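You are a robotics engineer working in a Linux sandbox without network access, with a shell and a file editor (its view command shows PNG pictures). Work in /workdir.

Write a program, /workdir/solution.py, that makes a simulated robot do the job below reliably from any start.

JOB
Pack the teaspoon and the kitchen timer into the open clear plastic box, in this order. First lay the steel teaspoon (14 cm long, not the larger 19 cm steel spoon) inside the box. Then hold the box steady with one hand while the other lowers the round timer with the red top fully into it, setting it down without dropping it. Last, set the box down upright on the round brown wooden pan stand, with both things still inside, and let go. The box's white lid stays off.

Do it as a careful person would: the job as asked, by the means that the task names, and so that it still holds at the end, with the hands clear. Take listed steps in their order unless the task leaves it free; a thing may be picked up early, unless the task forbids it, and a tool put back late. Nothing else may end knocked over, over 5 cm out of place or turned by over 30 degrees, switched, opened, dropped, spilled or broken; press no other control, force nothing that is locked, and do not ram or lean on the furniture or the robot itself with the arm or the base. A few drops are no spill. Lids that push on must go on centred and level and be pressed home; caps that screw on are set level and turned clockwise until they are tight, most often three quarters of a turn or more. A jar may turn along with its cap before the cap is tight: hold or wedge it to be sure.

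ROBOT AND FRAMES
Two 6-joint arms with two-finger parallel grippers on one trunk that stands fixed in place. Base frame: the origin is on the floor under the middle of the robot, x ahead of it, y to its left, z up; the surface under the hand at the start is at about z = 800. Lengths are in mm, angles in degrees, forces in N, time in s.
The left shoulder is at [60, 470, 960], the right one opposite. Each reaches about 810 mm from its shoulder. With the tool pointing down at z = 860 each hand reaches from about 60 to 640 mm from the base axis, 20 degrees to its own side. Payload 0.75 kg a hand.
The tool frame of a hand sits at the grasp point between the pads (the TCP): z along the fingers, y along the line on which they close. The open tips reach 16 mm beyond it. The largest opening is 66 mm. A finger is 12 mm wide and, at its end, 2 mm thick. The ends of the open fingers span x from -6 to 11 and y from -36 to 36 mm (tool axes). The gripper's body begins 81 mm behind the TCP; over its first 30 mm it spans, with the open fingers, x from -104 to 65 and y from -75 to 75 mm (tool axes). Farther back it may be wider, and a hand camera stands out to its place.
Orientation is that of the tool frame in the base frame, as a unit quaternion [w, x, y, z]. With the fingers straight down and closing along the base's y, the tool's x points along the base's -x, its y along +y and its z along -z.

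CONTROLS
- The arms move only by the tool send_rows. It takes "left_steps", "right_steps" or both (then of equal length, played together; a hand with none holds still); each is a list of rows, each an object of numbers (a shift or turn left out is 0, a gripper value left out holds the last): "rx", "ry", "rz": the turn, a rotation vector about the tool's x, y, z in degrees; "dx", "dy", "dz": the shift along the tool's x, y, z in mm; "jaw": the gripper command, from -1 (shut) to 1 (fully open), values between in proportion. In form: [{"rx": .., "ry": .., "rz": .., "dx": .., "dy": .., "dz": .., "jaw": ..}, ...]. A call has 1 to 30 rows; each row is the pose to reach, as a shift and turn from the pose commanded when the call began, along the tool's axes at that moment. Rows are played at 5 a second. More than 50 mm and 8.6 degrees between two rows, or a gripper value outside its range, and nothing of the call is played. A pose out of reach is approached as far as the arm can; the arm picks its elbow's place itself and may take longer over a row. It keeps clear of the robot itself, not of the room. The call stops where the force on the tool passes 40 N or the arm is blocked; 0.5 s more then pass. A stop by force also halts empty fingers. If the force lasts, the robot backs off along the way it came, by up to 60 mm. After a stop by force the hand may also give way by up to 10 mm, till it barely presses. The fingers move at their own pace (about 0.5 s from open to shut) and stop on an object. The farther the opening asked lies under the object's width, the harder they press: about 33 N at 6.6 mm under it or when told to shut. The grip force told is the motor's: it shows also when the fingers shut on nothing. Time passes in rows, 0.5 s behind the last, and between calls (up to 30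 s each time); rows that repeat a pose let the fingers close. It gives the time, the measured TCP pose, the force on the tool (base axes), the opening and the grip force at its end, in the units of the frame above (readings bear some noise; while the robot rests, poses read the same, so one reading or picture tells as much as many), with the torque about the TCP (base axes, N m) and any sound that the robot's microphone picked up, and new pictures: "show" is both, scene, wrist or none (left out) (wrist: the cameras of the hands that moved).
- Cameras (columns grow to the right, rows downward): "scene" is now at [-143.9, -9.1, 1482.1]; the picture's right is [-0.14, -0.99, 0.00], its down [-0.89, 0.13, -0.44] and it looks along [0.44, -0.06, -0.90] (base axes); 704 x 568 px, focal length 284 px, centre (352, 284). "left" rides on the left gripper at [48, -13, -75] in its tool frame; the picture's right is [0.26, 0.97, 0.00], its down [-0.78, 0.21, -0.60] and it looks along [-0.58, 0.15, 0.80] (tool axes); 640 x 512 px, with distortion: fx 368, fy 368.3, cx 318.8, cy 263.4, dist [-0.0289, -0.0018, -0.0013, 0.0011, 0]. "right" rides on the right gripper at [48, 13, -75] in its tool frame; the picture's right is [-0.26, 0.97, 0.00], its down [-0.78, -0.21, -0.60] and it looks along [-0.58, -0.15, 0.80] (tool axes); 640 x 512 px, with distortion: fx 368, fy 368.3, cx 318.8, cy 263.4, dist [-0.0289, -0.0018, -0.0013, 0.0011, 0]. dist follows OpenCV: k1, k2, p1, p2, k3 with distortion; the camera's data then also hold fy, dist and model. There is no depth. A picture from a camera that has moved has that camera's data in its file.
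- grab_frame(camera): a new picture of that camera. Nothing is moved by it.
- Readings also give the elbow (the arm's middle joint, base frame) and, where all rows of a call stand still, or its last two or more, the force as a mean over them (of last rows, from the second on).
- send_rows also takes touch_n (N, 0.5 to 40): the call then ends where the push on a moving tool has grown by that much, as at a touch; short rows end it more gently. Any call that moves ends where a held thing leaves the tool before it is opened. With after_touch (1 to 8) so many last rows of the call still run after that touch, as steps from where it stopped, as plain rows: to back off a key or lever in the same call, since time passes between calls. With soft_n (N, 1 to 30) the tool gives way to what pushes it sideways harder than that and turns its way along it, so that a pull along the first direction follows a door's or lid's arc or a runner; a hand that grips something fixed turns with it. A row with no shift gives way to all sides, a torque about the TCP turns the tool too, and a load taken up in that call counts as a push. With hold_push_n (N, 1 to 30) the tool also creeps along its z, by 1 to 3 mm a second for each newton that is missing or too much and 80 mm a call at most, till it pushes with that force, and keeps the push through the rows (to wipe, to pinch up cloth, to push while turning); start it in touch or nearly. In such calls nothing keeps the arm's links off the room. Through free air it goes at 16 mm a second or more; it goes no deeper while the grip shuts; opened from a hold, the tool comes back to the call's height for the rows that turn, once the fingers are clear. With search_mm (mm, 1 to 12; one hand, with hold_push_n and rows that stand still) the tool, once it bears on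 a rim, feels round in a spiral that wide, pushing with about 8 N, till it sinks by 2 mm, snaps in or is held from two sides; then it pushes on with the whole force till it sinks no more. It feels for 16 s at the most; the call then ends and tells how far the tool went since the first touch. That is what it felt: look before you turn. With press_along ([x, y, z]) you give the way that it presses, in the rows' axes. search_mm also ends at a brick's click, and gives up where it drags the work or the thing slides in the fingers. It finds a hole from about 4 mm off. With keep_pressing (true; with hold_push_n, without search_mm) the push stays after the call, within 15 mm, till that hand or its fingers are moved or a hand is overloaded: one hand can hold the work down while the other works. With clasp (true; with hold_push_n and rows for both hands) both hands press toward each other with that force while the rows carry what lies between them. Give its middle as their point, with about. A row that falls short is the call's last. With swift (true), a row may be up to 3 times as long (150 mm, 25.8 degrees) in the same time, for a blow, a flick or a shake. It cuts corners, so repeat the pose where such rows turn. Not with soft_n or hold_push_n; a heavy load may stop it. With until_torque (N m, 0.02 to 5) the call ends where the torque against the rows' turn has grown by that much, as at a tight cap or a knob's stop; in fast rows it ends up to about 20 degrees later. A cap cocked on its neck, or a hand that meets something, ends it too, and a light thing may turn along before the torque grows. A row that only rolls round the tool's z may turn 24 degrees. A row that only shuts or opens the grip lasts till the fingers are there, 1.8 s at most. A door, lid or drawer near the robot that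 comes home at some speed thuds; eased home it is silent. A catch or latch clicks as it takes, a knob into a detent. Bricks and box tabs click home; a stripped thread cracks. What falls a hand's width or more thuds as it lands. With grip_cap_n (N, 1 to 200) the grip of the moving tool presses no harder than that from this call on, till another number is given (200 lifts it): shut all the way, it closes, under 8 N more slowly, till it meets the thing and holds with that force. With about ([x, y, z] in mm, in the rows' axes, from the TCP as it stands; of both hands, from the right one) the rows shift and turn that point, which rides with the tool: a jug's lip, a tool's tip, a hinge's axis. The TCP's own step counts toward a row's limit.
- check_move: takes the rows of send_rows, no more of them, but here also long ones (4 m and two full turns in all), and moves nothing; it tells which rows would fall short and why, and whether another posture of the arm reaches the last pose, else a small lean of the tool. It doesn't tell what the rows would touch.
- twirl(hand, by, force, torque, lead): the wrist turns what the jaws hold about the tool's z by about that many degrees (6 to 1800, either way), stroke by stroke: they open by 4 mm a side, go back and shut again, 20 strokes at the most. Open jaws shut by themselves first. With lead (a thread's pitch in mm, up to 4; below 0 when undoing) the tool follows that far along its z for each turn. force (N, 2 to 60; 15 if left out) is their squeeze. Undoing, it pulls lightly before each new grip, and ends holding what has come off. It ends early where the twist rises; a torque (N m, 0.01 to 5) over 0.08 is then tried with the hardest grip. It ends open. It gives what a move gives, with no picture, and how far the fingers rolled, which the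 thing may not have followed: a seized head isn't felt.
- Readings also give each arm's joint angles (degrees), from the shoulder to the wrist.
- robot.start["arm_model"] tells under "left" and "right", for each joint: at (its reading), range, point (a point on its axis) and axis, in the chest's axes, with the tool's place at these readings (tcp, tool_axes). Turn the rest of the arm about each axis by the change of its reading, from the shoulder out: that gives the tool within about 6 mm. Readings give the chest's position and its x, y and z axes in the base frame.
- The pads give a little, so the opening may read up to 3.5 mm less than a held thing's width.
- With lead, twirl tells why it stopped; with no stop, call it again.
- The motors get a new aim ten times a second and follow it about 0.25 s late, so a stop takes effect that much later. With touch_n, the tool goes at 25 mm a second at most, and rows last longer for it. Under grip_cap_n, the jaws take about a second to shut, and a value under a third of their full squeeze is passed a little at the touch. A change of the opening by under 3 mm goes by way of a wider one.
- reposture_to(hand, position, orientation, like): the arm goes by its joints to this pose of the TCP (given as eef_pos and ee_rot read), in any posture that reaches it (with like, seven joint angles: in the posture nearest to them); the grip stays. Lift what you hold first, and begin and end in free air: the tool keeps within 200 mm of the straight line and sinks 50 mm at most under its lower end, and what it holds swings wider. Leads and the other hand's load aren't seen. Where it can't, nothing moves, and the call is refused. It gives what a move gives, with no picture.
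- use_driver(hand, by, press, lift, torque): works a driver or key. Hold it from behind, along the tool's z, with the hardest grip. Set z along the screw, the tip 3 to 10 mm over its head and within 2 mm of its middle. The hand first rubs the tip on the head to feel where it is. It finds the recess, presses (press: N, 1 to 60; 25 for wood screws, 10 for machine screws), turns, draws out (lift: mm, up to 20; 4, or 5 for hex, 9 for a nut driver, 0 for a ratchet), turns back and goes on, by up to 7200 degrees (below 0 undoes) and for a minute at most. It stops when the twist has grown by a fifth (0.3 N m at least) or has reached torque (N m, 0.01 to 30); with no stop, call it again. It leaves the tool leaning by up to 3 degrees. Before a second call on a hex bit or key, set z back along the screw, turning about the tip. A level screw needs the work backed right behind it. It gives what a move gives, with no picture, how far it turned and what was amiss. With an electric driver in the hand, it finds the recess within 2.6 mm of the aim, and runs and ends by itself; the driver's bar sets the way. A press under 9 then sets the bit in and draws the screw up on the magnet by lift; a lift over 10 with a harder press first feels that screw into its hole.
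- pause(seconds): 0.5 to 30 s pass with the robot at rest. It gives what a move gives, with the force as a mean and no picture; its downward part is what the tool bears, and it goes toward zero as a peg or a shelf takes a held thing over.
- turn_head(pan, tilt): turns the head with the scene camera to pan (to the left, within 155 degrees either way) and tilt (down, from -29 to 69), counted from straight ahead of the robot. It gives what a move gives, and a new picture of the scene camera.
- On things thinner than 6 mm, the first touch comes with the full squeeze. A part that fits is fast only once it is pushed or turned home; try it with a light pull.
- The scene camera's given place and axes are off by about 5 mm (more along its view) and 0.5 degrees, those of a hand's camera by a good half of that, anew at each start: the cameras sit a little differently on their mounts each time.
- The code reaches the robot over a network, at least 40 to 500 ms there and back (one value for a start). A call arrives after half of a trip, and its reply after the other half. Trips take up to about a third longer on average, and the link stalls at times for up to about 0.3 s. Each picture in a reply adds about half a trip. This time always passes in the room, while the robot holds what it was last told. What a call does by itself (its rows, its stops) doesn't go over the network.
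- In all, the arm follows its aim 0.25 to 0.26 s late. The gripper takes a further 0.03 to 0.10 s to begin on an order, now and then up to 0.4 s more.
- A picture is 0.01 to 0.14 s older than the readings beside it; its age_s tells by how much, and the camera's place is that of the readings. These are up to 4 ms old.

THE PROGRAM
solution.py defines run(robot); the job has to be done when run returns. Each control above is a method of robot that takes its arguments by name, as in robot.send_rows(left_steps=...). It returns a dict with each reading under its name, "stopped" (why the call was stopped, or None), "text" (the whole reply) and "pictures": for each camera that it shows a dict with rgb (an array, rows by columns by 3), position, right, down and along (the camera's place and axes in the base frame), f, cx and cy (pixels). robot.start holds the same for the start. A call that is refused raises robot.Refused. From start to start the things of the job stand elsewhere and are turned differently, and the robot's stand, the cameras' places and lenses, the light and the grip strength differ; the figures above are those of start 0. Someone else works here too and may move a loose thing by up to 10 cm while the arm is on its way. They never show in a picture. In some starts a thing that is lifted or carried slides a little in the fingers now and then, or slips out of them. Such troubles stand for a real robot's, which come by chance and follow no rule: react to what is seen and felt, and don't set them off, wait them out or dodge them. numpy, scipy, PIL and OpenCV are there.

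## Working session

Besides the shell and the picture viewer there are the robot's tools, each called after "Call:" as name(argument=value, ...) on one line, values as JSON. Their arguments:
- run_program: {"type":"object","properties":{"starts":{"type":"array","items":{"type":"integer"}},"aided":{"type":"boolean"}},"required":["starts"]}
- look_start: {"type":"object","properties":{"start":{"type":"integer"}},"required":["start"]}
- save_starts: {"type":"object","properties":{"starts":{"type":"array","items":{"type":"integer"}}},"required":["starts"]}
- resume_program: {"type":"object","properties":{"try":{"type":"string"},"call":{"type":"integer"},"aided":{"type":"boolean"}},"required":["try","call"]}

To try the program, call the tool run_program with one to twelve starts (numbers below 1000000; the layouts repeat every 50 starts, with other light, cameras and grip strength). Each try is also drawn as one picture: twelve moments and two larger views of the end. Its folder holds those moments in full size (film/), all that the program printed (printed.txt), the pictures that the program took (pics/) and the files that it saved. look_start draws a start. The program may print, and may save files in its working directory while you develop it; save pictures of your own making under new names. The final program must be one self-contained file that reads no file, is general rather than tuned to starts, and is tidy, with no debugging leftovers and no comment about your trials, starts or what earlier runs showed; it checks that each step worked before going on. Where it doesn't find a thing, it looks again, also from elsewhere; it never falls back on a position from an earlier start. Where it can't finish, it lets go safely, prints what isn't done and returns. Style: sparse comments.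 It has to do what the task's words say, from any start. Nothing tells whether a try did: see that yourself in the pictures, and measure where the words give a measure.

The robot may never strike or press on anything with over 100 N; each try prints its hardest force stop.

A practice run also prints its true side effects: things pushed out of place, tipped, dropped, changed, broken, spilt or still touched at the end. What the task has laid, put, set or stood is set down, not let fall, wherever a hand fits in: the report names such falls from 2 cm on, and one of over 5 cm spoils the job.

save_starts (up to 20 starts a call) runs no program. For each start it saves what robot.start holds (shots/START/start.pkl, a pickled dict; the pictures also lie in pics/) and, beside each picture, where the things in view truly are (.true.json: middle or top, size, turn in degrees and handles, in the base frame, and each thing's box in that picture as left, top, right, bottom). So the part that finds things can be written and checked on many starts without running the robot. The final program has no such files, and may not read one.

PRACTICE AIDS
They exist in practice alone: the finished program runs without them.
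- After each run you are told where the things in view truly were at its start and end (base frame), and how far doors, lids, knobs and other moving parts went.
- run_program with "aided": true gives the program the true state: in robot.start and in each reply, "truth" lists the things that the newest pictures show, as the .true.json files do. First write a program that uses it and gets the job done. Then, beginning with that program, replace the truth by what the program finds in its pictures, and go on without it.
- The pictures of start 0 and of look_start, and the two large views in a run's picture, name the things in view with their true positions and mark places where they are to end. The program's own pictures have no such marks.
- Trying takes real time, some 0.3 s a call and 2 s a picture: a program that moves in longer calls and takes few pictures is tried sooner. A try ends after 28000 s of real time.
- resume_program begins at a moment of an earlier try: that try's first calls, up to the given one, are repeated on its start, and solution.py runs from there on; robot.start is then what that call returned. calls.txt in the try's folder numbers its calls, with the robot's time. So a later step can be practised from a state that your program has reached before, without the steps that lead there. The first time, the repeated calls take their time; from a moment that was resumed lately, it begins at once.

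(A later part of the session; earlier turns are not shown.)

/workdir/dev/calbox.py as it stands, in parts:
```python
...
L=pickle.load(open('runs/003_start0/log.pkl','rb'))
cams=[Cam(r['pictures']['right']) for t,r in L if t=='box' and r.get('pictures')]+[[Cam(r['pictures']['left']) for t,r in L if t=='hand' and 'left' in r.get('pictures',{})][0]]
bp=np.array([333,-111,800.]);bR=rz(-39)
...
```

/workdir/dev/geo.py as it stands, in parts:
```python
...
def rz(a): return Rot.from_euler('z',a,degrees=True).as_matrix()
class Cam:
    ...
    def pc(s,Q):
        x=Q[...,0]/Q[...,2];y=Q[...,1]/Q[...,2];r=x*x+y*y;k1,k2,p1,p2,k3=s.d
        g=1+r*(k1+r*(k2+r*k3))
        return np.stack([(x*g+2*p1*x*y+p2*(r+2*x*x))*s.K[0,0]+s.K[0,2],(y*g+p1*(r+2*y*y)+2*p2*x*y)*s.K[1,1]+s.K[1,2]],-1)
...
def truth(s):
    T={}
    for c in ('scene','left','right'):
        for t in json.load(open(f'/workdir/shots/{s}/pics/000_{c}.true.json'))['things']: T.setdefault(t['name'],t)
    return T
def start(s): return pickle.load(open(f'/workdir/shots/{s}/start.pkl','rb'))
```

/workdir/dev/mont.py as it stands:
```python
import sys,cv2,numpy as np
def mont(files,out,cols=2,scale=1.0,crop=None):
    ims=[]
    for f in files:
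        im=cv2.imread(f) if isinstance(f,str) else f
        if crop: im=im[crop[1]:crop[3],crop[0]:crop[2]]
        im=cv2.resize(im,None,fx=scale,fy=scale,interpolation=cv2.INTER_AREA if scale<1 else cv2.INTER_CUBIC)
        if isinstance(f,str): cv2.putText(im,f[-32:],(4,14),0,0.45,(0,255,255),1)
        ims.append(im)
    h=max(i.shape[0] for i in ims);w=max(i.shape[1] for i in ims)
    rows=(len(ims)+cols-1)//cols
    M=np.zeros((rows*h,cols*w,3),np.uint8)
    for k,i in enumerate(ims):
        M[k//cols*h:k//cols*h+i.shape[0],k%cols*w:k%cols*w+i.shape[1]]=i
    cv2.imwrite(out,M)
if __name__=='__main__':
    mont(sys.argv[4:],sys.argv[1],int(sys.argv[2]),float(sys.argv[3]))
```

View /tmp/m1.png

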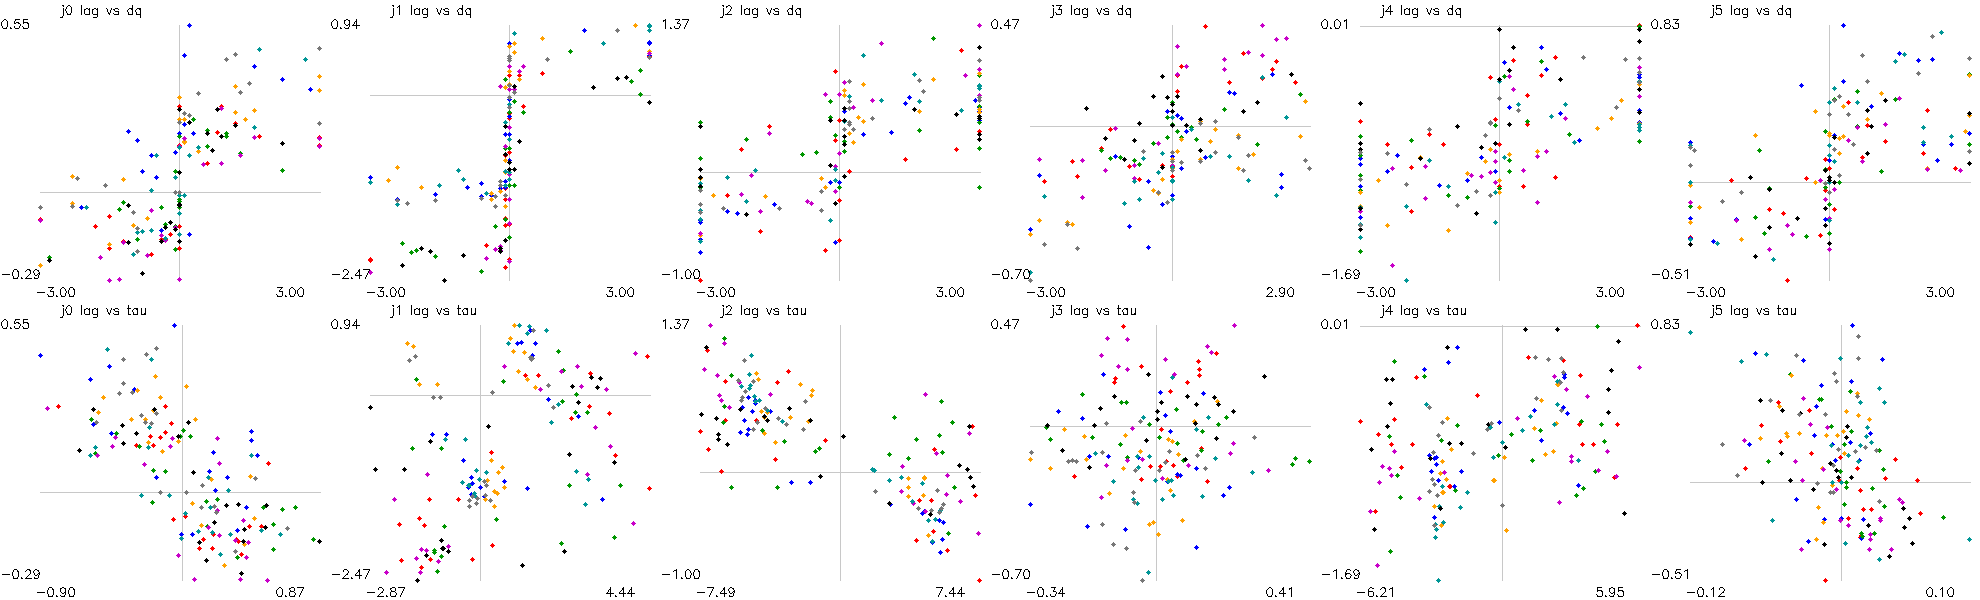

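```bash
cd /workdir
cat > dev/calfing.py <<'E'
import sys; sys.path.insert(0,'dev')
from geo import *
np.set_printoptions(suppress=True,linewidth=200,precision=2)
MR={'left':Rot.from_rotvec([-31.17,-23.93,72.43],degrees=True).as_matrix(),'right':Rot.from_rotvec([-25.64,-33.32,100.79],degrees=True).as_matrix()}
MP={'left':np.array([48.2,-12.8,-74.8]),'right':np.array([48.2,12.8,-74.8])}
V=[]
for n,run in enumerate(('004_start1','004_start2')):
    for t,r in pickle.load(open(f'runs/{run}/log.pkl','rb')):
        if t=='wall':
            for h in r.get('pictures',{}): V.append((2*(n+1)+(h=='right'),h,r[h+'_width'],Cam(r['pictures'][h])))
nw=len(V)
for s in range(40):
    d=start(s)
    for h in ('left','right'): V.append((2*s+(h=='right'),h,66,Cam(d['pictures'][h])))
G=[cv2.GaussianBlur(v[3].rgb.astype(np.float32).mean(2),(0,0),1.0 if i<nw else 1.5) for i,v in enumerate(V)]
def smp(g,p): return map_coordinates(g,[p[...,1],p[...,0]],order=1,mode='nearest')
def edges(sh,w):
    xa,xb,y0,zt,x1,y1,x2,y2,ya,zb=sh; P=[];T=[]
    A=np.array([xa,y0,zt]);A2=np.array([xa,ya,zt]);B=np.array([xb,y0,zb]);C=np.array([x1,y1,-14]);D=np.array([x2,y2,-34])
    for s in (1,-1):
        for a,b,f in ((C,A2,np.linspace(0 if w>45 else .4,.95,14)),(A,B,np.linspace(.25,.8,4)),(B,D,np.linspace(.05,1 if w>10 else .3,16))):
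            p=(a+(b-a)*f[:,None]+[0,w/2,0])*[1,s,1]; P.append(p); T.append(np.tile((b-a)*[1,s,1]*s/np.linalg.norm(b-a),(len(f),1)))
    return np.vstack(P),np.vstack(T)
def pr(v,e,P): return v[3].pc((P-MP[v[1]]-e)@MR[v[1]])
def un(v,e,sh):
    P,T=edges(sh,v[2]); uv=pr(v,e,P); t=pr(v,e,P+T*.1)-uv; return uv,np.c_[t[:,1],-t[:,0]]/np.linalg.norm(t,axis=1)[:,None]*-1
def tri(obs):
    def f(p): return np.concatenate([pr(V[i],np.zeros(3),(p+[0,V[i][2]/2,0])*[1,s,1])-uv for i,s,uv in obs])
    return least_squares(f,[0,0,10.]).x
print(tri([(0,-1,(203,146)),(0,1,(455,211)),(6,-1,(193,222)),(6,1,(431,164))]),tri([(0,-1,(203,181)),(0,1,(439,240)),(6,-1,(207,250)),(6,1,(433,198))]))
sh=np.array([10,-2,0,16,18,10,-14,5,1,16.]);E=np.zeros((80,3))
for it,w in enumerate((30,20,12,8,5,4,8,5,3,3,2)):
    use=range(nw) if it<6 else range(len(V))
    if it==6:
        for i in range(nw,len(V)):
            v=V[i]; P,_=edges(sh,66); _,n=un(v,E[v[0]],sh); g=np.stack(np.meshgrid(*[np.arange(-7,7.1,1)]*3),-1).reshape(-1,1,3); uv=pr(v,g,P[None])
            E[v[0]]=g[np.clip(smp(G[i],uv+3*n)-smp(G[i],uv-3*n),-15,15).mean(1).argmax(),0]
    D={}
    for i in use:
        v=V[i]; uv,n=un(v,E[v[0]],sh); o=np.arange(-w,w+.1,.125); p=uv[:,None]+n[:,None]*o[None,:,None]; r=smp(G[i],p+n[:,None])-smp(G[i],p-n[:,None]); k=r.argmax(1)
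        D[i]=(uv+n*o[k][:,None],n*((r.max(1)>(15 if i<nw else 4))&(k>0)&(k<len(o)-1)&(uv[:,0]>5)&(uv[:,0]<635)&(uv[:,1]<505))[:,None])
    def res(x):
        e=x[10:].reshape(-1,3); Ps={w:edges(x[:10],w)[0] for w in {V[i][2] for i in use}}
        return np.concatenate([((pr(V[i],e[V[i][0]],Ps[V[i][2]])-D[i][0])*D[i][1]).sum(1) for i in use]+[x[10:]*.1])
    r=least_squares(res,np.r_[sh,E.ravel()],loss='soft_l1',f_scale=.5,max_nfev=8); sh=r.x[:10];E=r.x[10:].reshape(-1,3)
    if it in (5,10): print(sh,np.median(abs(r.fun[r.fun!=0])))
print(E[0::2].mean(0),E[1::2].mean(0),E.std(0),abs(E).max(0));print(E[:6])
E
time python3 dev/calfing.py
```

```text
[13.64 -3.35  4.27] [ 5.9  -4.07  2.81]
[  9.12  -0.71  -0.07  14.02  14.75  14.19 -17.98   4.73   1.85  14.11] 0.2483224404317377
[  8.98  -0.96  -0.03  15.65  14.9   14.79 -18.69   4.84   1.79  15.71] 0.25236393059137546
[-0.04 -0.1   1.22] [-0.03 -0.27 -0.48] [2.54 1.9  3.86] [ 5.33  4.84 10.73]
[[ 1.47  0.37  3.58]
 [-0.15  1.12  5.9 ]
 [-2.8  -1.27  2.73]
 [ 2.27  2.14  0.26]
 [ 0.   -1.9  -0.16]
 [-0.21  1.9   3.28]]
real	0m56.496s
user	1m7.780s
sys	0m0.823s
```

```bash
cd /workdir
cat > dev/caltimer.py <<'E'
import sys; sys.path.insert(0,'dev')
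from geo import *; from mont import mont
np.set_printoptions(suppress=True,linewidth=200,precision=1)
L=pickle.load(open('runs/003_start0/log.pkl','rb'))
def smp(g,p): return map_coordinates(g,[p[...,1],p[...,0]],order=1,mode='nearest')
cams=[Cam(r['pictures']['right']) for t,r in L if t=='timer' and r.get('pictures')]
bp=np.array([445,-331,800.]);bR=np.eye(3)
a=np.linspace(0,2*np.pi,60,endpoint=False)
def model(sh):
    z1,z2,r3,z3,r4=sh
    return np.vstack([np.c_[r*np.cos(a),r*np.sin(a),a*0+z] for r,z in ((31,z1),(31,z2),(r3,z3),(r4,61))])
def tocam(c,e,P): return Rot.from_rotvec(e[:3],degrees=True).apply((P@bR.T+bp-c.p)@c.R)+e[3:]
def sil(c,e,sh):
    P=model(sh);uv=c.pc(tocam(c,e,P)); h=cv2.convexHull(uv.astype(np.float32),returnPoints=False)[:,0] if hull else np.arange(len(P))[::-1]
    h=np.r_[h,h[0]]; d=np.r_[0,np.cumsum(np.linalg.norm(np.diff(uv[h],axis=0),axis=1))]
    s=np.linspace(0,d[-1],200,endpoint=False); k=np.searchsorted(d,s,'right')-1; f=((s-d[k])/(d[k+1]-d[k]))[:,None]
    t=uv[h[k+1]]-uv[h[k]]; n=np.c_[t[:,1],-t[:,0]]/np.linalg.norm(t,axis=1)[:,None]
    return h[k],h[k+1],f,uv[h[k]]*(1-f)+uv[h[k+1]]*f,n
def cal(sh,G,ws,thr,pw):
  E=np.zeros((len(cams),6));m=len(sh);s0=sh.copy()
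  for i,c in enumerate(cams):
    best=(-9,)
    for rr in (0,) if hull else range(-6,7,2):
      for zz in (0,-10):
        E[i,2]=rr;E[i,5]=zz;_,_,_,uv,n=sil(c,E[i],sh); best=max([best]+[(np.clip(smp(G[i],uv+[a,b]-3*n)-smp(G[i],uv+[a,b]+3*n),-4*thr,4*thr).mean(),a,b,rr,zz) for a in range(-50,51,3) for b in range(-50,51,3)])
    E[i]=-best[2]/368*57.3,best[1]/368*57.3,best[3],0,0,best[4]
  for it,w in enumerate(ws):
    D=[]
    for i,c in enumerate(cams):
        a,b,f,uv,n=sil(c,E[i],sh); o=np.arange(-w,w+.1,.125); g=G[i]
        p=uv[:,None]+n[:,None]*o[None,:,None]; r=smp(g,p-n[:,None])-smp(g,p+n[:,None]); k=r.argmax(1); ok=(r.max(1)>thr)&(k>0)&(k<len(o)-1)
        D.append((a[ok],b[ok],f[ok],(uv+n*o[k][:,None])[ok],n[ok]))
    def res(v):
        P=model(v[:m]);out=[(v[:m]-s0)*(1 if it<2 else pw),v[m:]*np.tile([.15,.15,.15,.04,.04,.04],len(cams))]
        for i,c in enumerate(cams):
            a,b,f,q,n=D[i]; out.append(((c.pc(tocam(c,v[m+6*i:m+6+6*i],P[a]*(1-f)+P[b]*f))-q)*n).sum(1))
        return np.concatenate(out)
    r=least_squares(res,np.r_[sh,E.ravel()],loss='cauchy',f_scale=.7 if it>2 else 2); sh=r.x[:m];E=r.x[m:].reshape(-1,6)
  print(sh,np.median(abs(r.fun)));print(E); ims=[]
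  for i,c in enumerate(cams):
    uv=sil(c,E[i],sh)[3]; lo=uv.min(0)-10; s=380/(uv.max(0)-lo+10).max(); im=cv2.warpAffine(c.rgb[...,::-1].copy(),np.c_[np.eye(2)*s,-lo*s],(380,380),flags=cv2.INTER_CUBIC)
    for p in (uv[::2]-lo)*s: cv2.circle(im,tuple(p.round().astype(int)),1,(0,255,0),-1)
    ims.append(im)
  return ims
hull=True
def red(c):
    f=cv2.GaussianBlur(c.rgb.astype(np.float32),(0,0),.8); return f[...,0]-(f[...,1]+f[...,2])/2
ims=cal(np.array([48,53,28,58,22.]),[red(c) for c in cams],(12,8,5,3,3,2,2),10,.02)
hull=False
cams=[Cam(r['pictures']['left']) for t,r in L if t=='spoon' and r.get('pictures')]+[[Cam(r['pictures']['right']) for t,r in L if t=='box' and r.get('pictures')][1]]
bp=np.array([378,26,800.]);bR=rz(13)
U=np.array([-70,-68,-64,-50,-35,-20,-5,10,20,25,29,35,42,50,58,64,68,70.])
def model(sh):
    w=sh[:len(U)];z=sh[len(U):]
    return np.vstack([np.c_[U,-w,z],np.c_[U,w,z][::-1]])
ims+=cal(np.array([1.5,3.5,4.5,4.5,4.3,3.7,3,2.2,2,3,8,12,14,14.3,12,9,5,2, 4,4,3.5,2.5,2,4,7,10,12,12,12,12,12,12,12.5,13,13,13.]),[np.log(20+np.minimum(160,cv2.GaussianBlur(c.rgb.astype(np.float32).mean(2),(0,0),.8))) for c in cams],(14,10,6,4,3,3,2,2),.1,.3)
mont(ims,'/tmp/m1.png',5)
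E
time python3 dev/caltimer.py
```

```text
[49.7 51.  28.  57.3 20. ] 0.13360120677159343
[[  0.8   2.7  -0.6  -7.9   4.5  -5. ]
 [  0.9   4.2   0.  -11.2   4.6  -6.5]
 [  0.9   0.8   2.9  -0.9   4.6  -8.3]
 [  0.9   1.7   1.   -4.5   4.9  -7.7]
 [  1.    0.4   1.6  -5.4   5.3  -7.5]]
[-7.2  2.9  4.7  4.6  4.2  3.6  2.8  2.1  2.4  3.2  8.5 12.3 14.5 14.4 12.3  9.3  6.2  3.9  2.3  3.1  1.7  1.5  4.   7.3 10.9 13.9 15.3 14.2 12.7 11.5 11.  11.2 12.  12.6 12.8 12.5] 0.20394687640925735
[[ -0.7  -2.5   2.3   6.5   3.2   4.8]
 [ -1.   -3.8   2.1   5.7   1.8   1.5]
 [ -2.2  -2.1   3.5   5.2  -7.    1.9]
 [ -1.9  -6.5   2.1   9.3 -11.3   3.1]
 [  0.4  -1.8   0.5   1.7  -1.7 -13.8]]
real	0m7.437s
user	0m10.582s
sys	0m0.095s
```

View /tmp/m1.png

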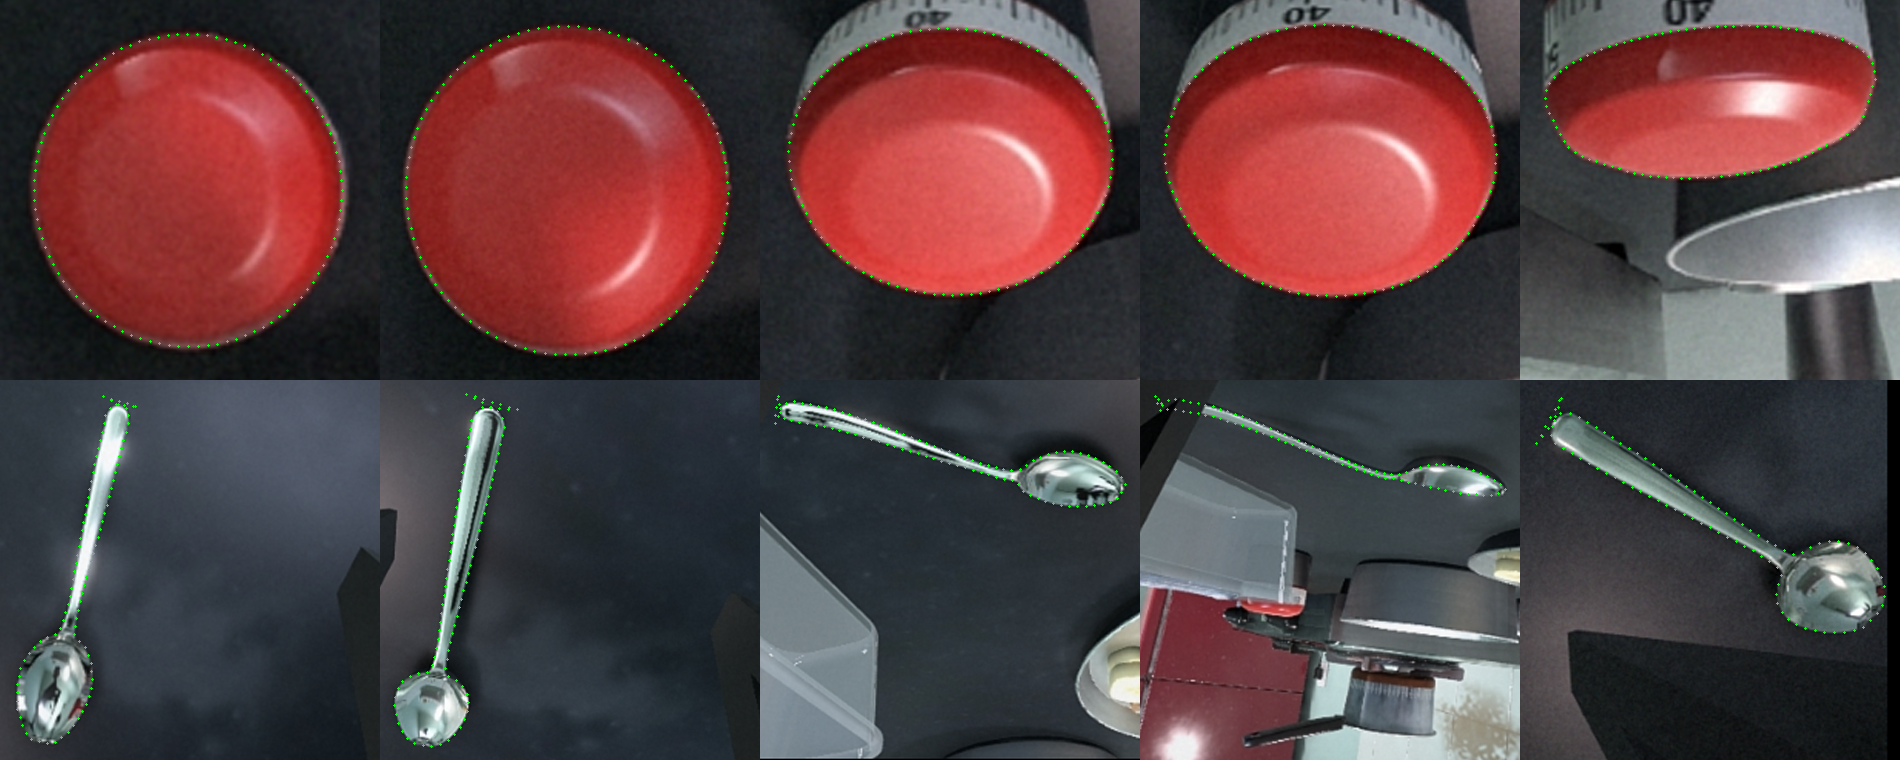

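```bash
cd /workdir && mkdir -p src && cat > src/a_see.py <<'E'
"""Pack the teaspoon and the kitchen timer into the clear box and set the box on the pan stand.

Lengths are in mm, angles in degrees; poses are 4 x 4 matrices in the base frame.
"""
from collections import namedtuple

import cv2
import numpy as np
from numpy.linalg import inv, norm
from scipy.ndimage import map_coordinates
from scipy.spatial.transform import Rotation

COUNTER = 800.0
BOX_HALF = np.array([81.0, 45.0])
BOX_HEIGHT = 61.0
TIMER_RADIUS = 31.0
TIMER_HEIGHT = 61.0
STAND_RADIUS = 72.0
STAND_HEIGHT = 13.0
TIPS = np.array([4.0, 0.0, 15.7])


# ---------------------------------------------------------------- geometry

def shift(x=0.0, y=0.0, z=0.0):
    pose = np.eye(4)
    pose[:3, 3] = x, y, z
    return pose


def turn(x=0.0, y=0.0, z=0.0):
    pose = np.eye(4)
    pose[:3, :3] = Rotation.from_rotvec([x, y, z], degrees=True).as_matrix()
    return pose


def standing(x, y, yaw=0.0, z=COUNTER):
    return shift(x, y, z) @ turn(z=yaw)


def apply(pose, points):
    return np.asarray(points, float) @ pose[:3, :3].T + pose[:3, 3]


def rotvec(pose):
    return Rotation.from_matrix(pose[:3, :3]).as_rotvec(degrees=True)


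def nudged(pose, twist):
    """The pose shifted by twist[:3] and turned about its own origin by twist[3:], in base axes."""
    place = pose[:3, 3]
    return shift(*(place + twist[:3])) @ turn(*twist[3:]) @ shift(*-place) @ pose


def twist_to(start, goal):
    return np.r_[goal[:3, 3] - start[:3, 3], rotvec(goal @ inv(start))]


def xy(pose):
    return pose[:2, 3].copy()


def yaw_of(pose):
    return np.degrees(np.arctan2(pose[1, 0], pose[0, 0]))


def tilt_of(pose):
    return np.degrees(np.arccos(np.clip(pose[2, 2], -1, 1)))


def wrap(angle, period=360.0):
    return (angle + period / 2) % period - period / 2


def unit(vectors):
    return vectors / np.maximum(norm(vectors, axis=-1, keepdims=True), 1e-9)


def grid(xs, ys):
    return np.stack(np.meshgrid(xs, ys, indexing="ij"), -1).reshape(-1, 2).astype(float)


def at_height(places, z):
    return np.concatenate([places, np.full(places.shape[:-1] + (1,), float(z))], -1)


def ring(half_x, half_y, radius, z):
    """A rounded rectangle, anticlockwise from above."""
    arcs = []
    for quarter, signs in enumerate(((1, 1), (-1, 1), (-1, -1), (1, -1))):
        angles = np.radians(90 * quarter + np.linspace(0, 90, 16))
        corner = np.multiply(signs, (half_x - radius, half_y - radius))
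        arcs.append(corner + radius * np.c_[np.cos(angles), np.sin(angles)])
    return at_height(np.vstack(arcs), z)


def circle(radius, z):
    return ring(radius, radius, radius, z)


def resample(loop, count):
    """Evenly spaced points on a closed polyline, and the tangents there."""
    steps = np.roll(loop, -1, 0) - loop
    lengths = norm(steps, axis=1)
    ends = np.cumsum(lengths)
    along = (np.arange(count) + 0.5) * ends[-1] / count
    k = np.searchsorted(ends, along)
    return loop[k] + steps[k] * (1 - (ends[k] - along) / lengths[k])[:, None], unit(steps[k])


def silhouette(points, eye):
    """The points that bound a convex solid as seen from eye, anticlockwise."""
    back = unit(eye - points.mean(0))
    across = unit(np.cross(back, np.eye(3)[np.argmin(abs(back))]))
    rays = (points - eye) @ np.c_[across, np.cross(back, across), -back]
    flat = (1000 * rays[:, :2] / rays[:, 2:]).astype(np.float32)
    return points[cv2.convexHull(flat, returnPoints=False)[:, 0]]


# ---------------------------------------------------------------- the things' shapes
# An outline runs with the side that is stronger in the shape's picture layer on its left.

Shape = namedtuple("Shape", "name layer outline")

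BOX_SOLID = np.vstack([ring(*BOX_HALF, 25.5, BOX_HEIGHT), ring(*BOX_HALF, 25.5, BOX_HEIGHT - 1), ring(71, 35, 20, 0)])
BOX_MOUTH = ring(76, 40, 20.5, BOX_HEIGHT)
TIMER_TOP = np.vstack([circle(r, z) for r, z in ((31, 49.7), (31, 51), (28, 57.3), (20, TIMER_HEIGHT))])
TIMER_SOLID = np.vstack([TIMER_TOP, circle(TIMER_RADIUS, 0)])
SPOON_SIDE = np.array([
    (-70, 2.5, 4), (-68, 4, 3.5), (-65, 4.7, 3), (-50, 4.6, 1.7), (-35, 4.2, 1.5), (-20, 3.6, 3.5),
    (-5, 2.8, 6.5), (10, 2.1, 10), (20, 2.3, 12.5), (24, 3.1, 13), (28.5, 8.4, 13), (34.5, 12.2, 12.5),
    (42, 14.4, 11.5), (50, 14.3, 11.2), (58, 12.2, 11.5), (64, 9.2, 12), (68, 6, 12.5), (70, 3, 12.8)])
SPOON_EDGE = np.vstack([SPOON_SIDE * (1, -1, 1), SPOON_SIDE[::-1]])
FINGER_EDGES = np.array([
    [(14.9, 14.8, -14), (9, 1.8, 15.7)], [(8, 0, 15.7), (0, 0, 15.7)], [(-1, 0, 15.7), (-18.7, 4.8, -34)]])
FINGER_PARTS = (
    np.array([(9, 0, 16), (9, 2, 16), (-1, 0, 16), (-24, 6, -48), (-24, 26, -48), (20, 26, -40), (18, 5, -30)]),
    np.array([(x, y, z) for y in (4, 28) for x, z in ((24, -42), (29, -52), (10, -35), (0, -60))]))


def box_outline(eye, count):
    outer = resample(silhouette(BOX_SOLID, eye), count)
    points, tangents = resample(BOX_MOUTH[::-1], count // 2)
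    facing = np.einsum("ij,ij->i", np.cross(tangents, (0, 0, 1)), eye - points) > -15
    return np.vstack([outer[0], points[facing]]), np.vstack([outer[1], tangents[facing]])


BOX = Shape("box", "light", box_outline)
SPOON = Shape("teaspoon", "light", lambda eye, count: resample(SPOON_EDGE if eye[2] > 0 else SPOON_EDGE[::-1], count))
TIMER = Shape("timer", "red", lambda eye, count: resample(silhouette(TIMER_TOP, eye), count))
STAND = Shape("pan stand", "brown", lambda eye, count: resample(circle(STAND_RADIUS - 1, STAND_HEIGHT), count))


# ---------------------------------------------------------------- seeing

class View:
    """A picture with its camera's model."""

    def __init__(self, picture):
        self.rgb = np.asarray(picture["rgb"], np.float32)
        self.focal = np.array([picture["f"], picture.get("fy", picture["f"])])
        self.centre = np.array([picture["cx"], picture["cy"]])
        self.dist = np.asarray(picture.get("dist", np.zeros(5)), float)
        self.pose = shift(*picture["position"])
        axes = np.c_[picture["right"], picture["down"], picture["along"]]
        self.pose[:3, :3] = Rotation.from_matrix(axes).as_matrix()
        self.clear = np.zeros(self.rgb.shape[:2], np.uint8)
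        self.clear[4:-4, 4:-4] = 1
        self.layers = {}

    def project(self, points, pose=None):
        local = apply(inv(self.pose if pose is None else pose), points)
        x, y = np.moveaxis(local[..., :2] / np.maximum(local[..., 2:], 1.0), -1, 0)
        k1, k2, p1, p2, k3 = self.dist
        r2 = np.minimum(x * x + y * y, 2.0)
        gain = 1 + r2 * (k1 + r2 * (k2 + r2 * k3)) + 2 * (p1 * y + p2 * x).clip(-0.05, 0.05)
        return np.stack([x * gain + p2 * r2, y * gain + p1 * r2], -1) * self.focal + self.centre

    def ground(self, pixel, z):
        ray = self.pose[:3, :3] @ np.r_[(pixel - self.centre) / self.focal, 1]
        return (self.pose[:3, 3] + ray * (z - self.pose[2, 3]) / ray[2])[:2]

    def scale(self, pose):
        """Pixels to the millimetre at a thing."""
        return self.focal[0] / max(apply(inv(self.pose) @ pose, (0, 0, 25))[2], 60.0)

    def hide(self, solid, margin=7):
        hull = cv2.convexHull(self.project(solid).clip(-2e4, 2e4).round().astype(np.int32))
        cv2.fillConvexPoly(self.clear, hull, 0)
        cv2.polylines(self.clear, [hull], True, 0, 2 * margin)

    def layer(self, kind, blur):
        key = kind, round(blur, 1)
        if key not in self.layers:
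            weights = {"light": (0.3, 0.4, 0.3), "red": (1, -0.5, -0.5), "brown": (2.5, 0.5, -2.2)}[kind]
            self.layers[key] = np.maximum(cv2.GaussianBlur(self.rgb @ np.float32(weights), (0, 0), key[1]), 0)
        return self.layers[key]

    def trace(self, points, tangents, pose=None):
        """Pixels of outline points, and the normals there toward the weaker side."""
        pixels = self.project(points, pose)
        along = unit(self.project(points + 0.05 * tangents, pose) - pixels)
        return pixels, np.stack([-along[..., 1], along[..., 0]], -1)


def nearest(image, pixels):
    index = (pixels + 0.5).astype(np.int32)
    return image[index[..., 1].clip(0, image.shape[0] - 1), index[..., 0].clip(0, image.shape[1] - 1)]


def sample(image, pixels):
    return map_coordinates(image, [pixels[..., 1], pixels[..., 0]], order=1, mode="nearest")


def contrast(inside, outside):
    return (inside - outside) / ((inside + outside) / 2 + 20)


def outline_at(shape, pose, camera, count):
    points, tangents = shape.outline(apply(inv(pose), camera[:3, 3]), count)
    return apply(pose, points), tangents @ pose[:3, :3].T


def find_edges(image, pixels, normals, reach, least=0.05):
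    """For each pixel, how far along its normal the image steps down, and whether it does at all."""
    offsets = np.arange(-reach - 0.25, reach + 0.3, 0.25)
    line = pixels[:, None] + normals[:, None] * offsets[:, None]
    inside, outside = sample(image, line - normals[:, None]), sample(image, line + normals[:, None])
    step, strength = inside - outside, contrast(inside, outside)[:, 1:-1]
    peak = (step[:, 1:-1] >= step[:, :-2]) & (step[:, 1:-1] >= step[:, 2:]) & (strength > least)
    merit = peak * np.sqrt(abs(strength)) * np.exp(-0.5 * (offsets[1:-1] / reach) ** 2)
    return offsets[1:-1][merit.argmax(1)], peak.any(1)


def search(view, shape, poses, shifts, step):
    """For each pose, its best shift by how well the outline then lies on the picture's edges; best first."""
    ranked = []
    for pose in poses:
        gap = max(1.2, round(0.7 * step * view.scale(poses[0])))
        image = view.layer(shape.layer, max(0.7, gap / 2.5))
        points, tangents = outline_at(shape, pose, view.pose, 72)
        normals = view.trace(points, tangents)[1] * gap
        pixels = view.project(points + shifts[:, None])
        inward = 0.2 if shape is SPOON else 1.0
        merit = contrast(nearest(image, pixels - inward * normals), nearest(image, pixels + (2 - inward) * normals))
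        seen = nearest(view.clear, pixels + normals) & nearest(view.clear, pixels - normals)
        scores = (np.tanh(merit / 0.25) * seen).sum(1) / (seen.sum(1) + 0.2 * len(points))
        ranked.append((scores.max(), shift(*shifts[scores.argmax()]) @ pose))
    return sorted(ranked, key=lambda entry: -entry[0])


Fit = namedtuple("Fit", "pose match seen camera_twist camera_information")
ON_COUNTER = (30, 30, 0.3, 0.1, 0.1, 20)


def fit(view, shape, guess, spread=ON_COUNTER, camera_cov=None, reach=4.0):
    """Lay a shape's outline on the picture's edges. The camera's pose gives way too, by camera_cov."""
    prior = np.zeros((12, 12))
    prior[:6, :6] = np.diag(1.0 / np.square(spread))
    prior[6:, 6:] = 1e6 * np.eye(6) if camera_cov is None else inv(camera_cov)
    state = np.zeros(12)
    scale = view.scale(guess)
    tolerance = max(1.0, 0.7 * scale)
    image = view.layer(shape.layer, np.clip(0.6 * scale, 0.6, 1.4) + 0.6 * (shape is STAND))
    for share in (1, 1, 0.7, 0.7, 0.5, 0.5, 0.3, 0.3, 0, 0, 0):
        window = max(share * reach * scale, 1.8 * tolerance)
        pose, camera = nudged(guess, state[:6]), nudged(view.pose, state[6:])
        points, tangents = outline_at(shape, pose, camera, 220)
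        pixels, normals = view.trace(points, tangents, camera)
        error, found = find_edges(image, pixels, normals, window)
        seen = (nearest(view.clear, pixels) & nearest(view.clear, pixels + normals * (error * found)[:, None])) > 0
        slope = np.stack([((view.project(points + 0.1 * axis, camera) - pixels) * normals).sum(1) * 10
                          for axis in np.eye(3)], 1)
        jacobian = np.c_[slope, np.radians(np.cross(points - pose[:3, 3], slope)),
                         -slope, -np.radians(np.cross(points - camera[:3, 3], slope))]
        weight = (seen & found) / (1 + (2.5 * error / window) ** 2) / (0.9 * window) ** 2
        information = jacobian.T @ (jacobian * weight[:, None]) + prior
        state += np.linalg.solve(information, jacobian.T @ (weight * error) - prior @ state)
    match = (seen & found & (abs(error) <= tolerance)).sum() / max(seen.sum(), 20)
    return Fit(nudged(guess, state[:6]), match, seen.mean(), state[6:], inv(inv(information)[6:, 6:]))


def locate(view, shape, guess, within, turn_within=0.0, spread=ON_COUNTER, camera_cov=None):
    """The best fit of a shape near a guessed pose."""
    step = 3.0 if shape is SPOON else 4.0
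    span = step * np.arange(-(within // step), within // step + 1)
    turns = 4.0 * np.arange(-(turn_within // 4), turn_within // 4 + 1)
    poses = [nudged(guess, np.r_[0, 0, 0, 0, 0, angle]) for angle in turns]
    ranked = search(view, shape, poses, at_height(grid(span, span), 0), step)
    fits = [fit(view, shape, pose, spread, camera_cov, 1.5 * step) for _, pose in ranked[:3]]
    return max(fits, key=lambda result: result.match)


# ---------------------------------------------------------------- finding things in the head camera's picture

WORK_AREA = (170, 660), (-520, 520)


def scan(view, shape, likely, yaws, step):
    """Fits of a shape at the most promising of the places that likely() admits, best first."""
    places = grid(*(np.arange(low, high, step) for low, high in WORK_AREA))
    places = places[likely(places)]
    tiles = (places / 100).round() * 100
    ranked = []
    for tile in np.unique(tiles, axis=0):
        shifts = at_height(places[(tiles == tile).all(1)] - tile, 0)
        ranked += search(view, shape, [standing(*tile, yaw) for yaw in yaws], shifts, step)[:3]
    ranked.sort(key=lambda entry: -entry[0])
    fits = [(score, fit(view, shape, pose, reach=1.5 * step)) for score, pose in ranked[:10]]
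    return [result for score, result in sorted(fits, key=lambda entry: -entry[0] - entry[1].match)]


def level_at(view, kind, points, blur=1.0):
    return sample(view.layer(kind, blur), view.project(points))


def counter_level(view):
    return np.median(level_at(view, "light", at_height(grid(range(280, 480, 10), range(-400, 400, 10)), COUNTER)))


def disc(radius):
    return cv2.getStructuringElement(cv2.MORPH_ELLIPSE, (2 * radius + 1, 2 * radius + 1))


def find_box(view):
    dark = counter_level(view)
    body = cv2.erode(view.layer("light", 1.0), disc(2))

    def likely(places):
        return nearest(body, view.project(at_height(places, COUNTER + 35))) > 1.2 * dark + 5

    for result in scan(view, BOX, likely, range(0, 180, 10), 6.0):
        wall = np.median(level_at(view, "light", apply(result.pose, ring(62, 27, 15, 45))))
        if result.match > 0.55 and 1.2 * dark < wall < 3.2 * dark + 45:
            return result
    return None


def find_spoon(view):
    light = view.layer("light", 0.8)
    ridge = cv2.dilate(contrast(light, cv2.morphologyEx(light, cv2.MORPH_OPEN, disc(4))), disc(1))

    def likely(places):
        return nearest(ridge, view.project(at_height(places, COUNTER + 8))) > 0.2

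    for result in scan(view, SPOON, likely, range(0, 360, 6), 3.5):
        if result.match > 0.55 and is_teaspoon(view, result.pose):
            return result
    return None


def is_teaspoon(view, pose):
    """Whether bright steel fills the outline and ends where a 14 cm spoon ends."""
    def level(*points):
        return np.median(level_at(view, "light", apply(pose, points), 0.7))

    bowl = level(*[(x, y, 10) for x in (36, 43, 50, 57, 62) for y in (-8, -4, 0, 4, 8)])
    handle = level(*[(x, 0, 3) for x in range(-64, -20, 4)])
    beside = level(*[(x, y, 0) for x in range(-60, 0, 10) for y in (-13, 13)])
    past_handle = level((-78, 0, 4), (-81, 0, 4), (-84, 0, 4))
    past_bowl = level((78, 0, 12), (81, 0, 12), (84, 0, 12))
    return min(contrast(handle, beside), contrast(handle, past_handle), contrast(bowl, past_bowl)) > 0.15


def red_patches(view):
    """Middle pixel and area of each bright red patch, largest first."""
    red = view.layer("red", 0.8)
    mask = ((red > 45) & (red > 0.85 * view.layer("light", 0.8))).astype(np.uint8)
    _, _, stats, middles = cv2.connectedComponentsWithStats(mask)
    return sorted(zip(middles[1:], stats[1:, cv2.CC_STAT_AREA]), key=lambda patch: -patch[1])


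def in_work_area(place):
    return all(low < value < high for value, (low, high) in zip(place, WORK_AREA))


def find_timer(view):
    for middle, area in red_patches(view)[:8]:
        guess = standing(*view.ground(middle, COUNTER + 55))
        if in_work_area(xy(guess)) and 900 < area / view.scale(guess) ** 2 < 5000:
            result = locate(view, TIMER, guess, 12)
            if result.match > 0.6:
                return result
    return None


def find_stand(view):
    brown = view.layer("brown", 4.0)
    dark = counter_level(view)
    typical = np.median(sample(brown, view.project(at_height(grid(range(280, 480, 20), range(-400, 400, 20)), COUNTER))))

    def likely(places):
        return nearest(brown, view.project(at_height(places, COUNTER + STAND_HEIGHT))) > typical + 6

    for result in scan(view, STAND, likely, [0], 6.0):
        face = level_at(view, "light", apply(result.pose, np.vstack([circle(r, STAND_HEIGHT) for r in (20, 40, 58)])))
        low, middle, high = np.percentile(face, (25, 50, 75))
        if result.match > 0.55 and middle < 2.2 * dark + 15 and high - low < 0.35 * middle:
            return result
    return None


def find_counter_edge(view):
    """The x at which the dark counter begins, behind the reddish floor and cupboard fronts."""
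    xs = np.arange(170, 340, 2.0)
    points = at_height(grid(xs, np.arange(-250, 250, 5)), COUNTER)
    warmth = level_at(view, "red", points) / (level_at(view, "light", points) + 20)
    warmth = np.median(warmth.reshape(len(xs), -1), axis=1)
    return xs[np.flatnonzero(warmth >= (warmth.max() + warmth[-15:].mean()) / 2)[-1]] + 15
E
cat > dev/tscene.py <<'E'
import sys,time; sys.path[:0]=['dev','src']
from geo import truth,start
from a_see import *
np.set_printoptions(suppress=True,linewidth=200,precision=1)
for s in (map(int,sys.argv[1:]) if sys.argv[1:] else range(40)):
    v=View(start(s)['pictures']['scene']);T=truth(s);o='%2d'%s;t=time.time()
    for n,f,per in (('food box',find_box,180),('teaspoon',find_spoon,360),('kitchen timer',find_timer,1),('wooden pan stand',find_stand,1)):
        r=f(v)
        o+=' |      NONE        ' if r is None else ' |%4.0f%4.0f%5.0f %.2f'%(*(xy(r.pose)-T[n]['centre'][:2]),wrap(yaw_of(r.pose)-T[n]['yaw'],per),r.match)
    print(o,'edge',find_counter_edge(v),'%.1fs'%(time.time()-t))
E
python3 dev/tscene.py
```

```text
 0 |  -4  -4    1 0.64 |  -3  -7   -0 0.88 |  -3  -2   -0 1.00 |  -2  -8    0 1.00 edge 221.0 3.0s
 1 | -12   5   -0 0.76 | -10   4   -1 0.91 | -11   7    0 1.00 | -11   1   -0 1.00 edge 215.0 3.1s
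 2 |  13  -5    0 0.90 |  14  -5   -2 0.91 |  13  -5    0 1.00 |  14  -5    0 1.00 edge 235.0 2.9s
 3 |  -2   7   -0 0.84 |  -0   9    0 0.91 |   0   7    0 1.00 |  -2   8    0 0.95 edge 263.0 2.4s
 4 | -12   2   -2 0.73 |  -9   0    1 0.95 | -14   6   -0 0.99 |  -8  -2   -0 1.00 edge 217.0 3.0s
 5 |   2   9   -0 0.78 |   0   7    1 0.87 |   5   9    0 1.00 |  -1   5    0 1.00 edge 225.0 2.7s
 6 |   1   5    0 0.83 |  -0   4   -0 0.85 |   4   5    0 1.00 |  -2   3    0 1.00 edge 223.0 3.1s
 7 |   4  -1    1 0.86 |   3   0    2 0.86 |   6  -3    0 1.00 |  -3  -1   -0 0.95 edge 229.0 3.0s
 8 |  -4   3   -1 0.78 |  -5   2    0 0.99 |  -2   2    0 1.00 |  -4   3   -0 1.00 edge 263.0 2.6s
 9 |   6   2   -0 0.87 |   6   1    3 0.75 |  11   2    0 1.00 |   1   1   -0 1.00 edge 229.0 2.8s
10 |  -3   8   -1 0.69 |  -1   6   -1 0.96 |  -0  11    0 0.87 |  -4   3    0 0.99 edge 269.0 2.7s
11 |  -6  -5    1 0.79 |  -7  -7    1 0.80 |  -2  -5    0 1.00 |  -6  -8   -0 1.00 edge 221.0 2.8s
12 |  -8   3   -0 0.91 |  -8   5   -1 0.93 |  -6   2    0 1.00 |  -7   5   -0 1.00 edge 215.0 3.1s
13 |   7   0    0 0.82 |   6  -0   -1 0.86 |  10  -1    0 1.00 |   5  -2    0 1.00 edge 231.0 2.7s
14 |   9   7    0 0.87 |   8   5    1 0.95 |  10   6    0 1.00 |   4   5    0 1.00 edge 231.0 2.8s
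15 |  -6  10   -1 0.78 |  -5  10   -0 0.95 |  -4   8   -0 1.00 |  -7  10    0 1.00 edge 223.0 3.2s
16 |   2  -4   -0 0.76 |  -2  -5    0 0.89 |  -1  -5   -0 1.00 |  -2  -8    0 1.00 edge 225.0 2.6s
17 | -11   2    1 0.71 |  -9  -1    1 0.96 |  -7   1   -0 0.99 | -13  -3    0 1.00 edge 213.0 2.9s
18 |   2  10    0 0.91 |   2  15    3 0.76 |   6   7    0 0.77 |  -2  15    0 0.97 edge 267.0 2.5s
19 |  -3   5    1 0.88 |  -4   5    2 0.98 |   4   2   -0 1.00 |  -9   6   -0 1.00 edge 221.0 2.8s
20 |  -2  -0    1 0.88 | 365-558   -5 0.76 |   1  -3   -0 1.00 |  -7  -1   -0 0.91 edge 225.0 2.9s
21 |   1   6   -1 0.87 |   4   7    0 0.96 |   2   3    0 1.00 |   5   9   -0 0.87 edge 223.0 2.6s
22 |   2  -1    1 0.80 |   1  -2   -1 0.97 |   4  -2    0 1.00 |  -2  -2    0 1.00 edge 223.0 2.9s
23 | -12  -0   -2 0.68 |  -9  -3    1 0.84 |  -7   2   -0 0.95 | -10  -9   -0 1.00 edge 261.0 3.1s
24 |  -2  -1    0 0.79 | 363-340 -109 0.59 |  -1  -0   -0 1.00 |  -6  -5   -0 0.97 edge 225.0 3.0s
25 |  14   3    0 0.82 |  15   1   -0 0.95 |  19   1   -0 1.00 |   9   2    0 1.00 edge 235.0 2.7s
26 | -10   7    1 0.82 | -10   5   -0 0.96 |  -7   7   -0 1.00 | -14   3   -0 1.00 edge 215.0 3.2s
27 |  -3   2   -0 0.77 |  -1   1   -1 0.95 |  -1   1    0 1.00 |  -2   1    0 1.00 edge 265.0 3.0s
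28 |  17  -4    0 0.87 |  16  -3   -0 0.97 |  22  -6   -0 1.00 |  14  -3    0 1.00 edge 241.0 3.0s
29 |  -6  -4   -0 0.93 | 315 170 -155 0.80 |  -4  -5   -0 1.00 |  -6  -5    0 1.00 edge 219.0 3.2s
30 |  -6   5    0 0.68 |  -9   3    0 0.80 |  -5  10    0 0.98 |  -6   2    0 1.00 edge 221.0 3.0s
31 |  -6  -0    1 0.67 |  -8  -1   -0 0.98 |  -2  -1    0 1.00 | -12  -4   -0 1.00 edge 259.0 3.0s
32 |  -9   5    0 0.81 |-117 251 -152 0.70 |  -3   3    0 1.00 | -14   0    0 1.00 edge 257.0 2.8s
33 |  -9   3   -1 0.76 |  -8   2   -0 0.83 |  -6   4   -0 1.00 | -12  -0   -0 1.00 edge 217.0 3.0s
34 |  -9   6    0 0.74 |  -9   4    1 0.84 |  -5   8   -0 1.00 | -11  -2    0 1.00 edge 259.0 2.7s
35 |   9  -7   -0 0.85 |   9  -7    0 0.93 |  15  -9   -0 0.95 |   7  -7    0 1.00 edge 275.0 2.8s
36 |   5  -9   -1 0.94 |   5  -8    1 0.73 |   8 -12   -0 1.00 |   6  -6    0 1.00 edge 229.0 3.0s
37 | -10  10    0 0.84 | -10  11    1 0.90 |      NONE         | -11  12   -0 1.00 edge 259.0 2.8s
38 |  -6   1   -1 0.97 |  -7   6    0 0.80 |  -6  -1   -0 1.00 |  -2   4   -0 0.97 edge 217.0 2.7s
39 |   4  -4   -0 0.88 |   3  -5    0 0.93 |   7  -4    0 1.00 |   1  -6   -0 1.00 edge 227.0 2.8s
```

```bash
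cd /workdir && python3 - <<'E'
import sys,time; sys.path[:0]=['dev','src']
from geo import truth,start
from a_see import *
from mont import mont
ims=[]
for s in (20,24,29,32,9,36):
    v=View(start(s)['pictures']['scene']);T=truth(s)['teaspoon']
    g=standing(*T['centre'][:2],T['yaw']); r=locate(v,SPOON,g,18,4)
    sp=np.arange(-14,15,3.5)
    print(s,r.match,is_teaspoon(v,r.pose),[round(search(v,SPOON,[g@turn(z=a)],at_height(grid(sp,sp),0),3.5)[0][0],2) for a in (-3,0,3)])
    c=v.project(r.pose[:3,3]); k=5; im=cv2.warpAffine(v.rgb[...,::-1].astype(np.uint8),np.c_[np.eye(2)*k,165-c*k],(330,330),flags=cv2.INTER_CUBIC)
    for p in (v.project(outline_at(SPOON,r.pose,v.pose,60)[0])-c)*k+165: cv2.circle(im,tuple(p.round().astype(int)),0,(0,255,0),-1)
    ims.append(im)
mont(ims,'/tmp/m1.png',6)
E
```

```text
20 0.8363636363636363 True [np.float64(0.63), np.float64(0.69), np.float64(0.67)]
24 0.9136363636363637 False [np.float64(0.69), np.float64(0.74), np.float64(0.71)]
29 0.8090909090909091 True [np.float64(0.53), np.float64(0.62), np.float64(0.54)]
32 0.8045454545454546 True [np.float64(0.4), np.float64(0.47), np.float64(0.47)]
9 0.7727272727272727 True [np.float64(0.66), np.float64(0.74), np.float64(0.76)]
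36 0.7318181818181818 True [np.float64(0.58), np.float64(0.67), np.float64(0.65)]
```

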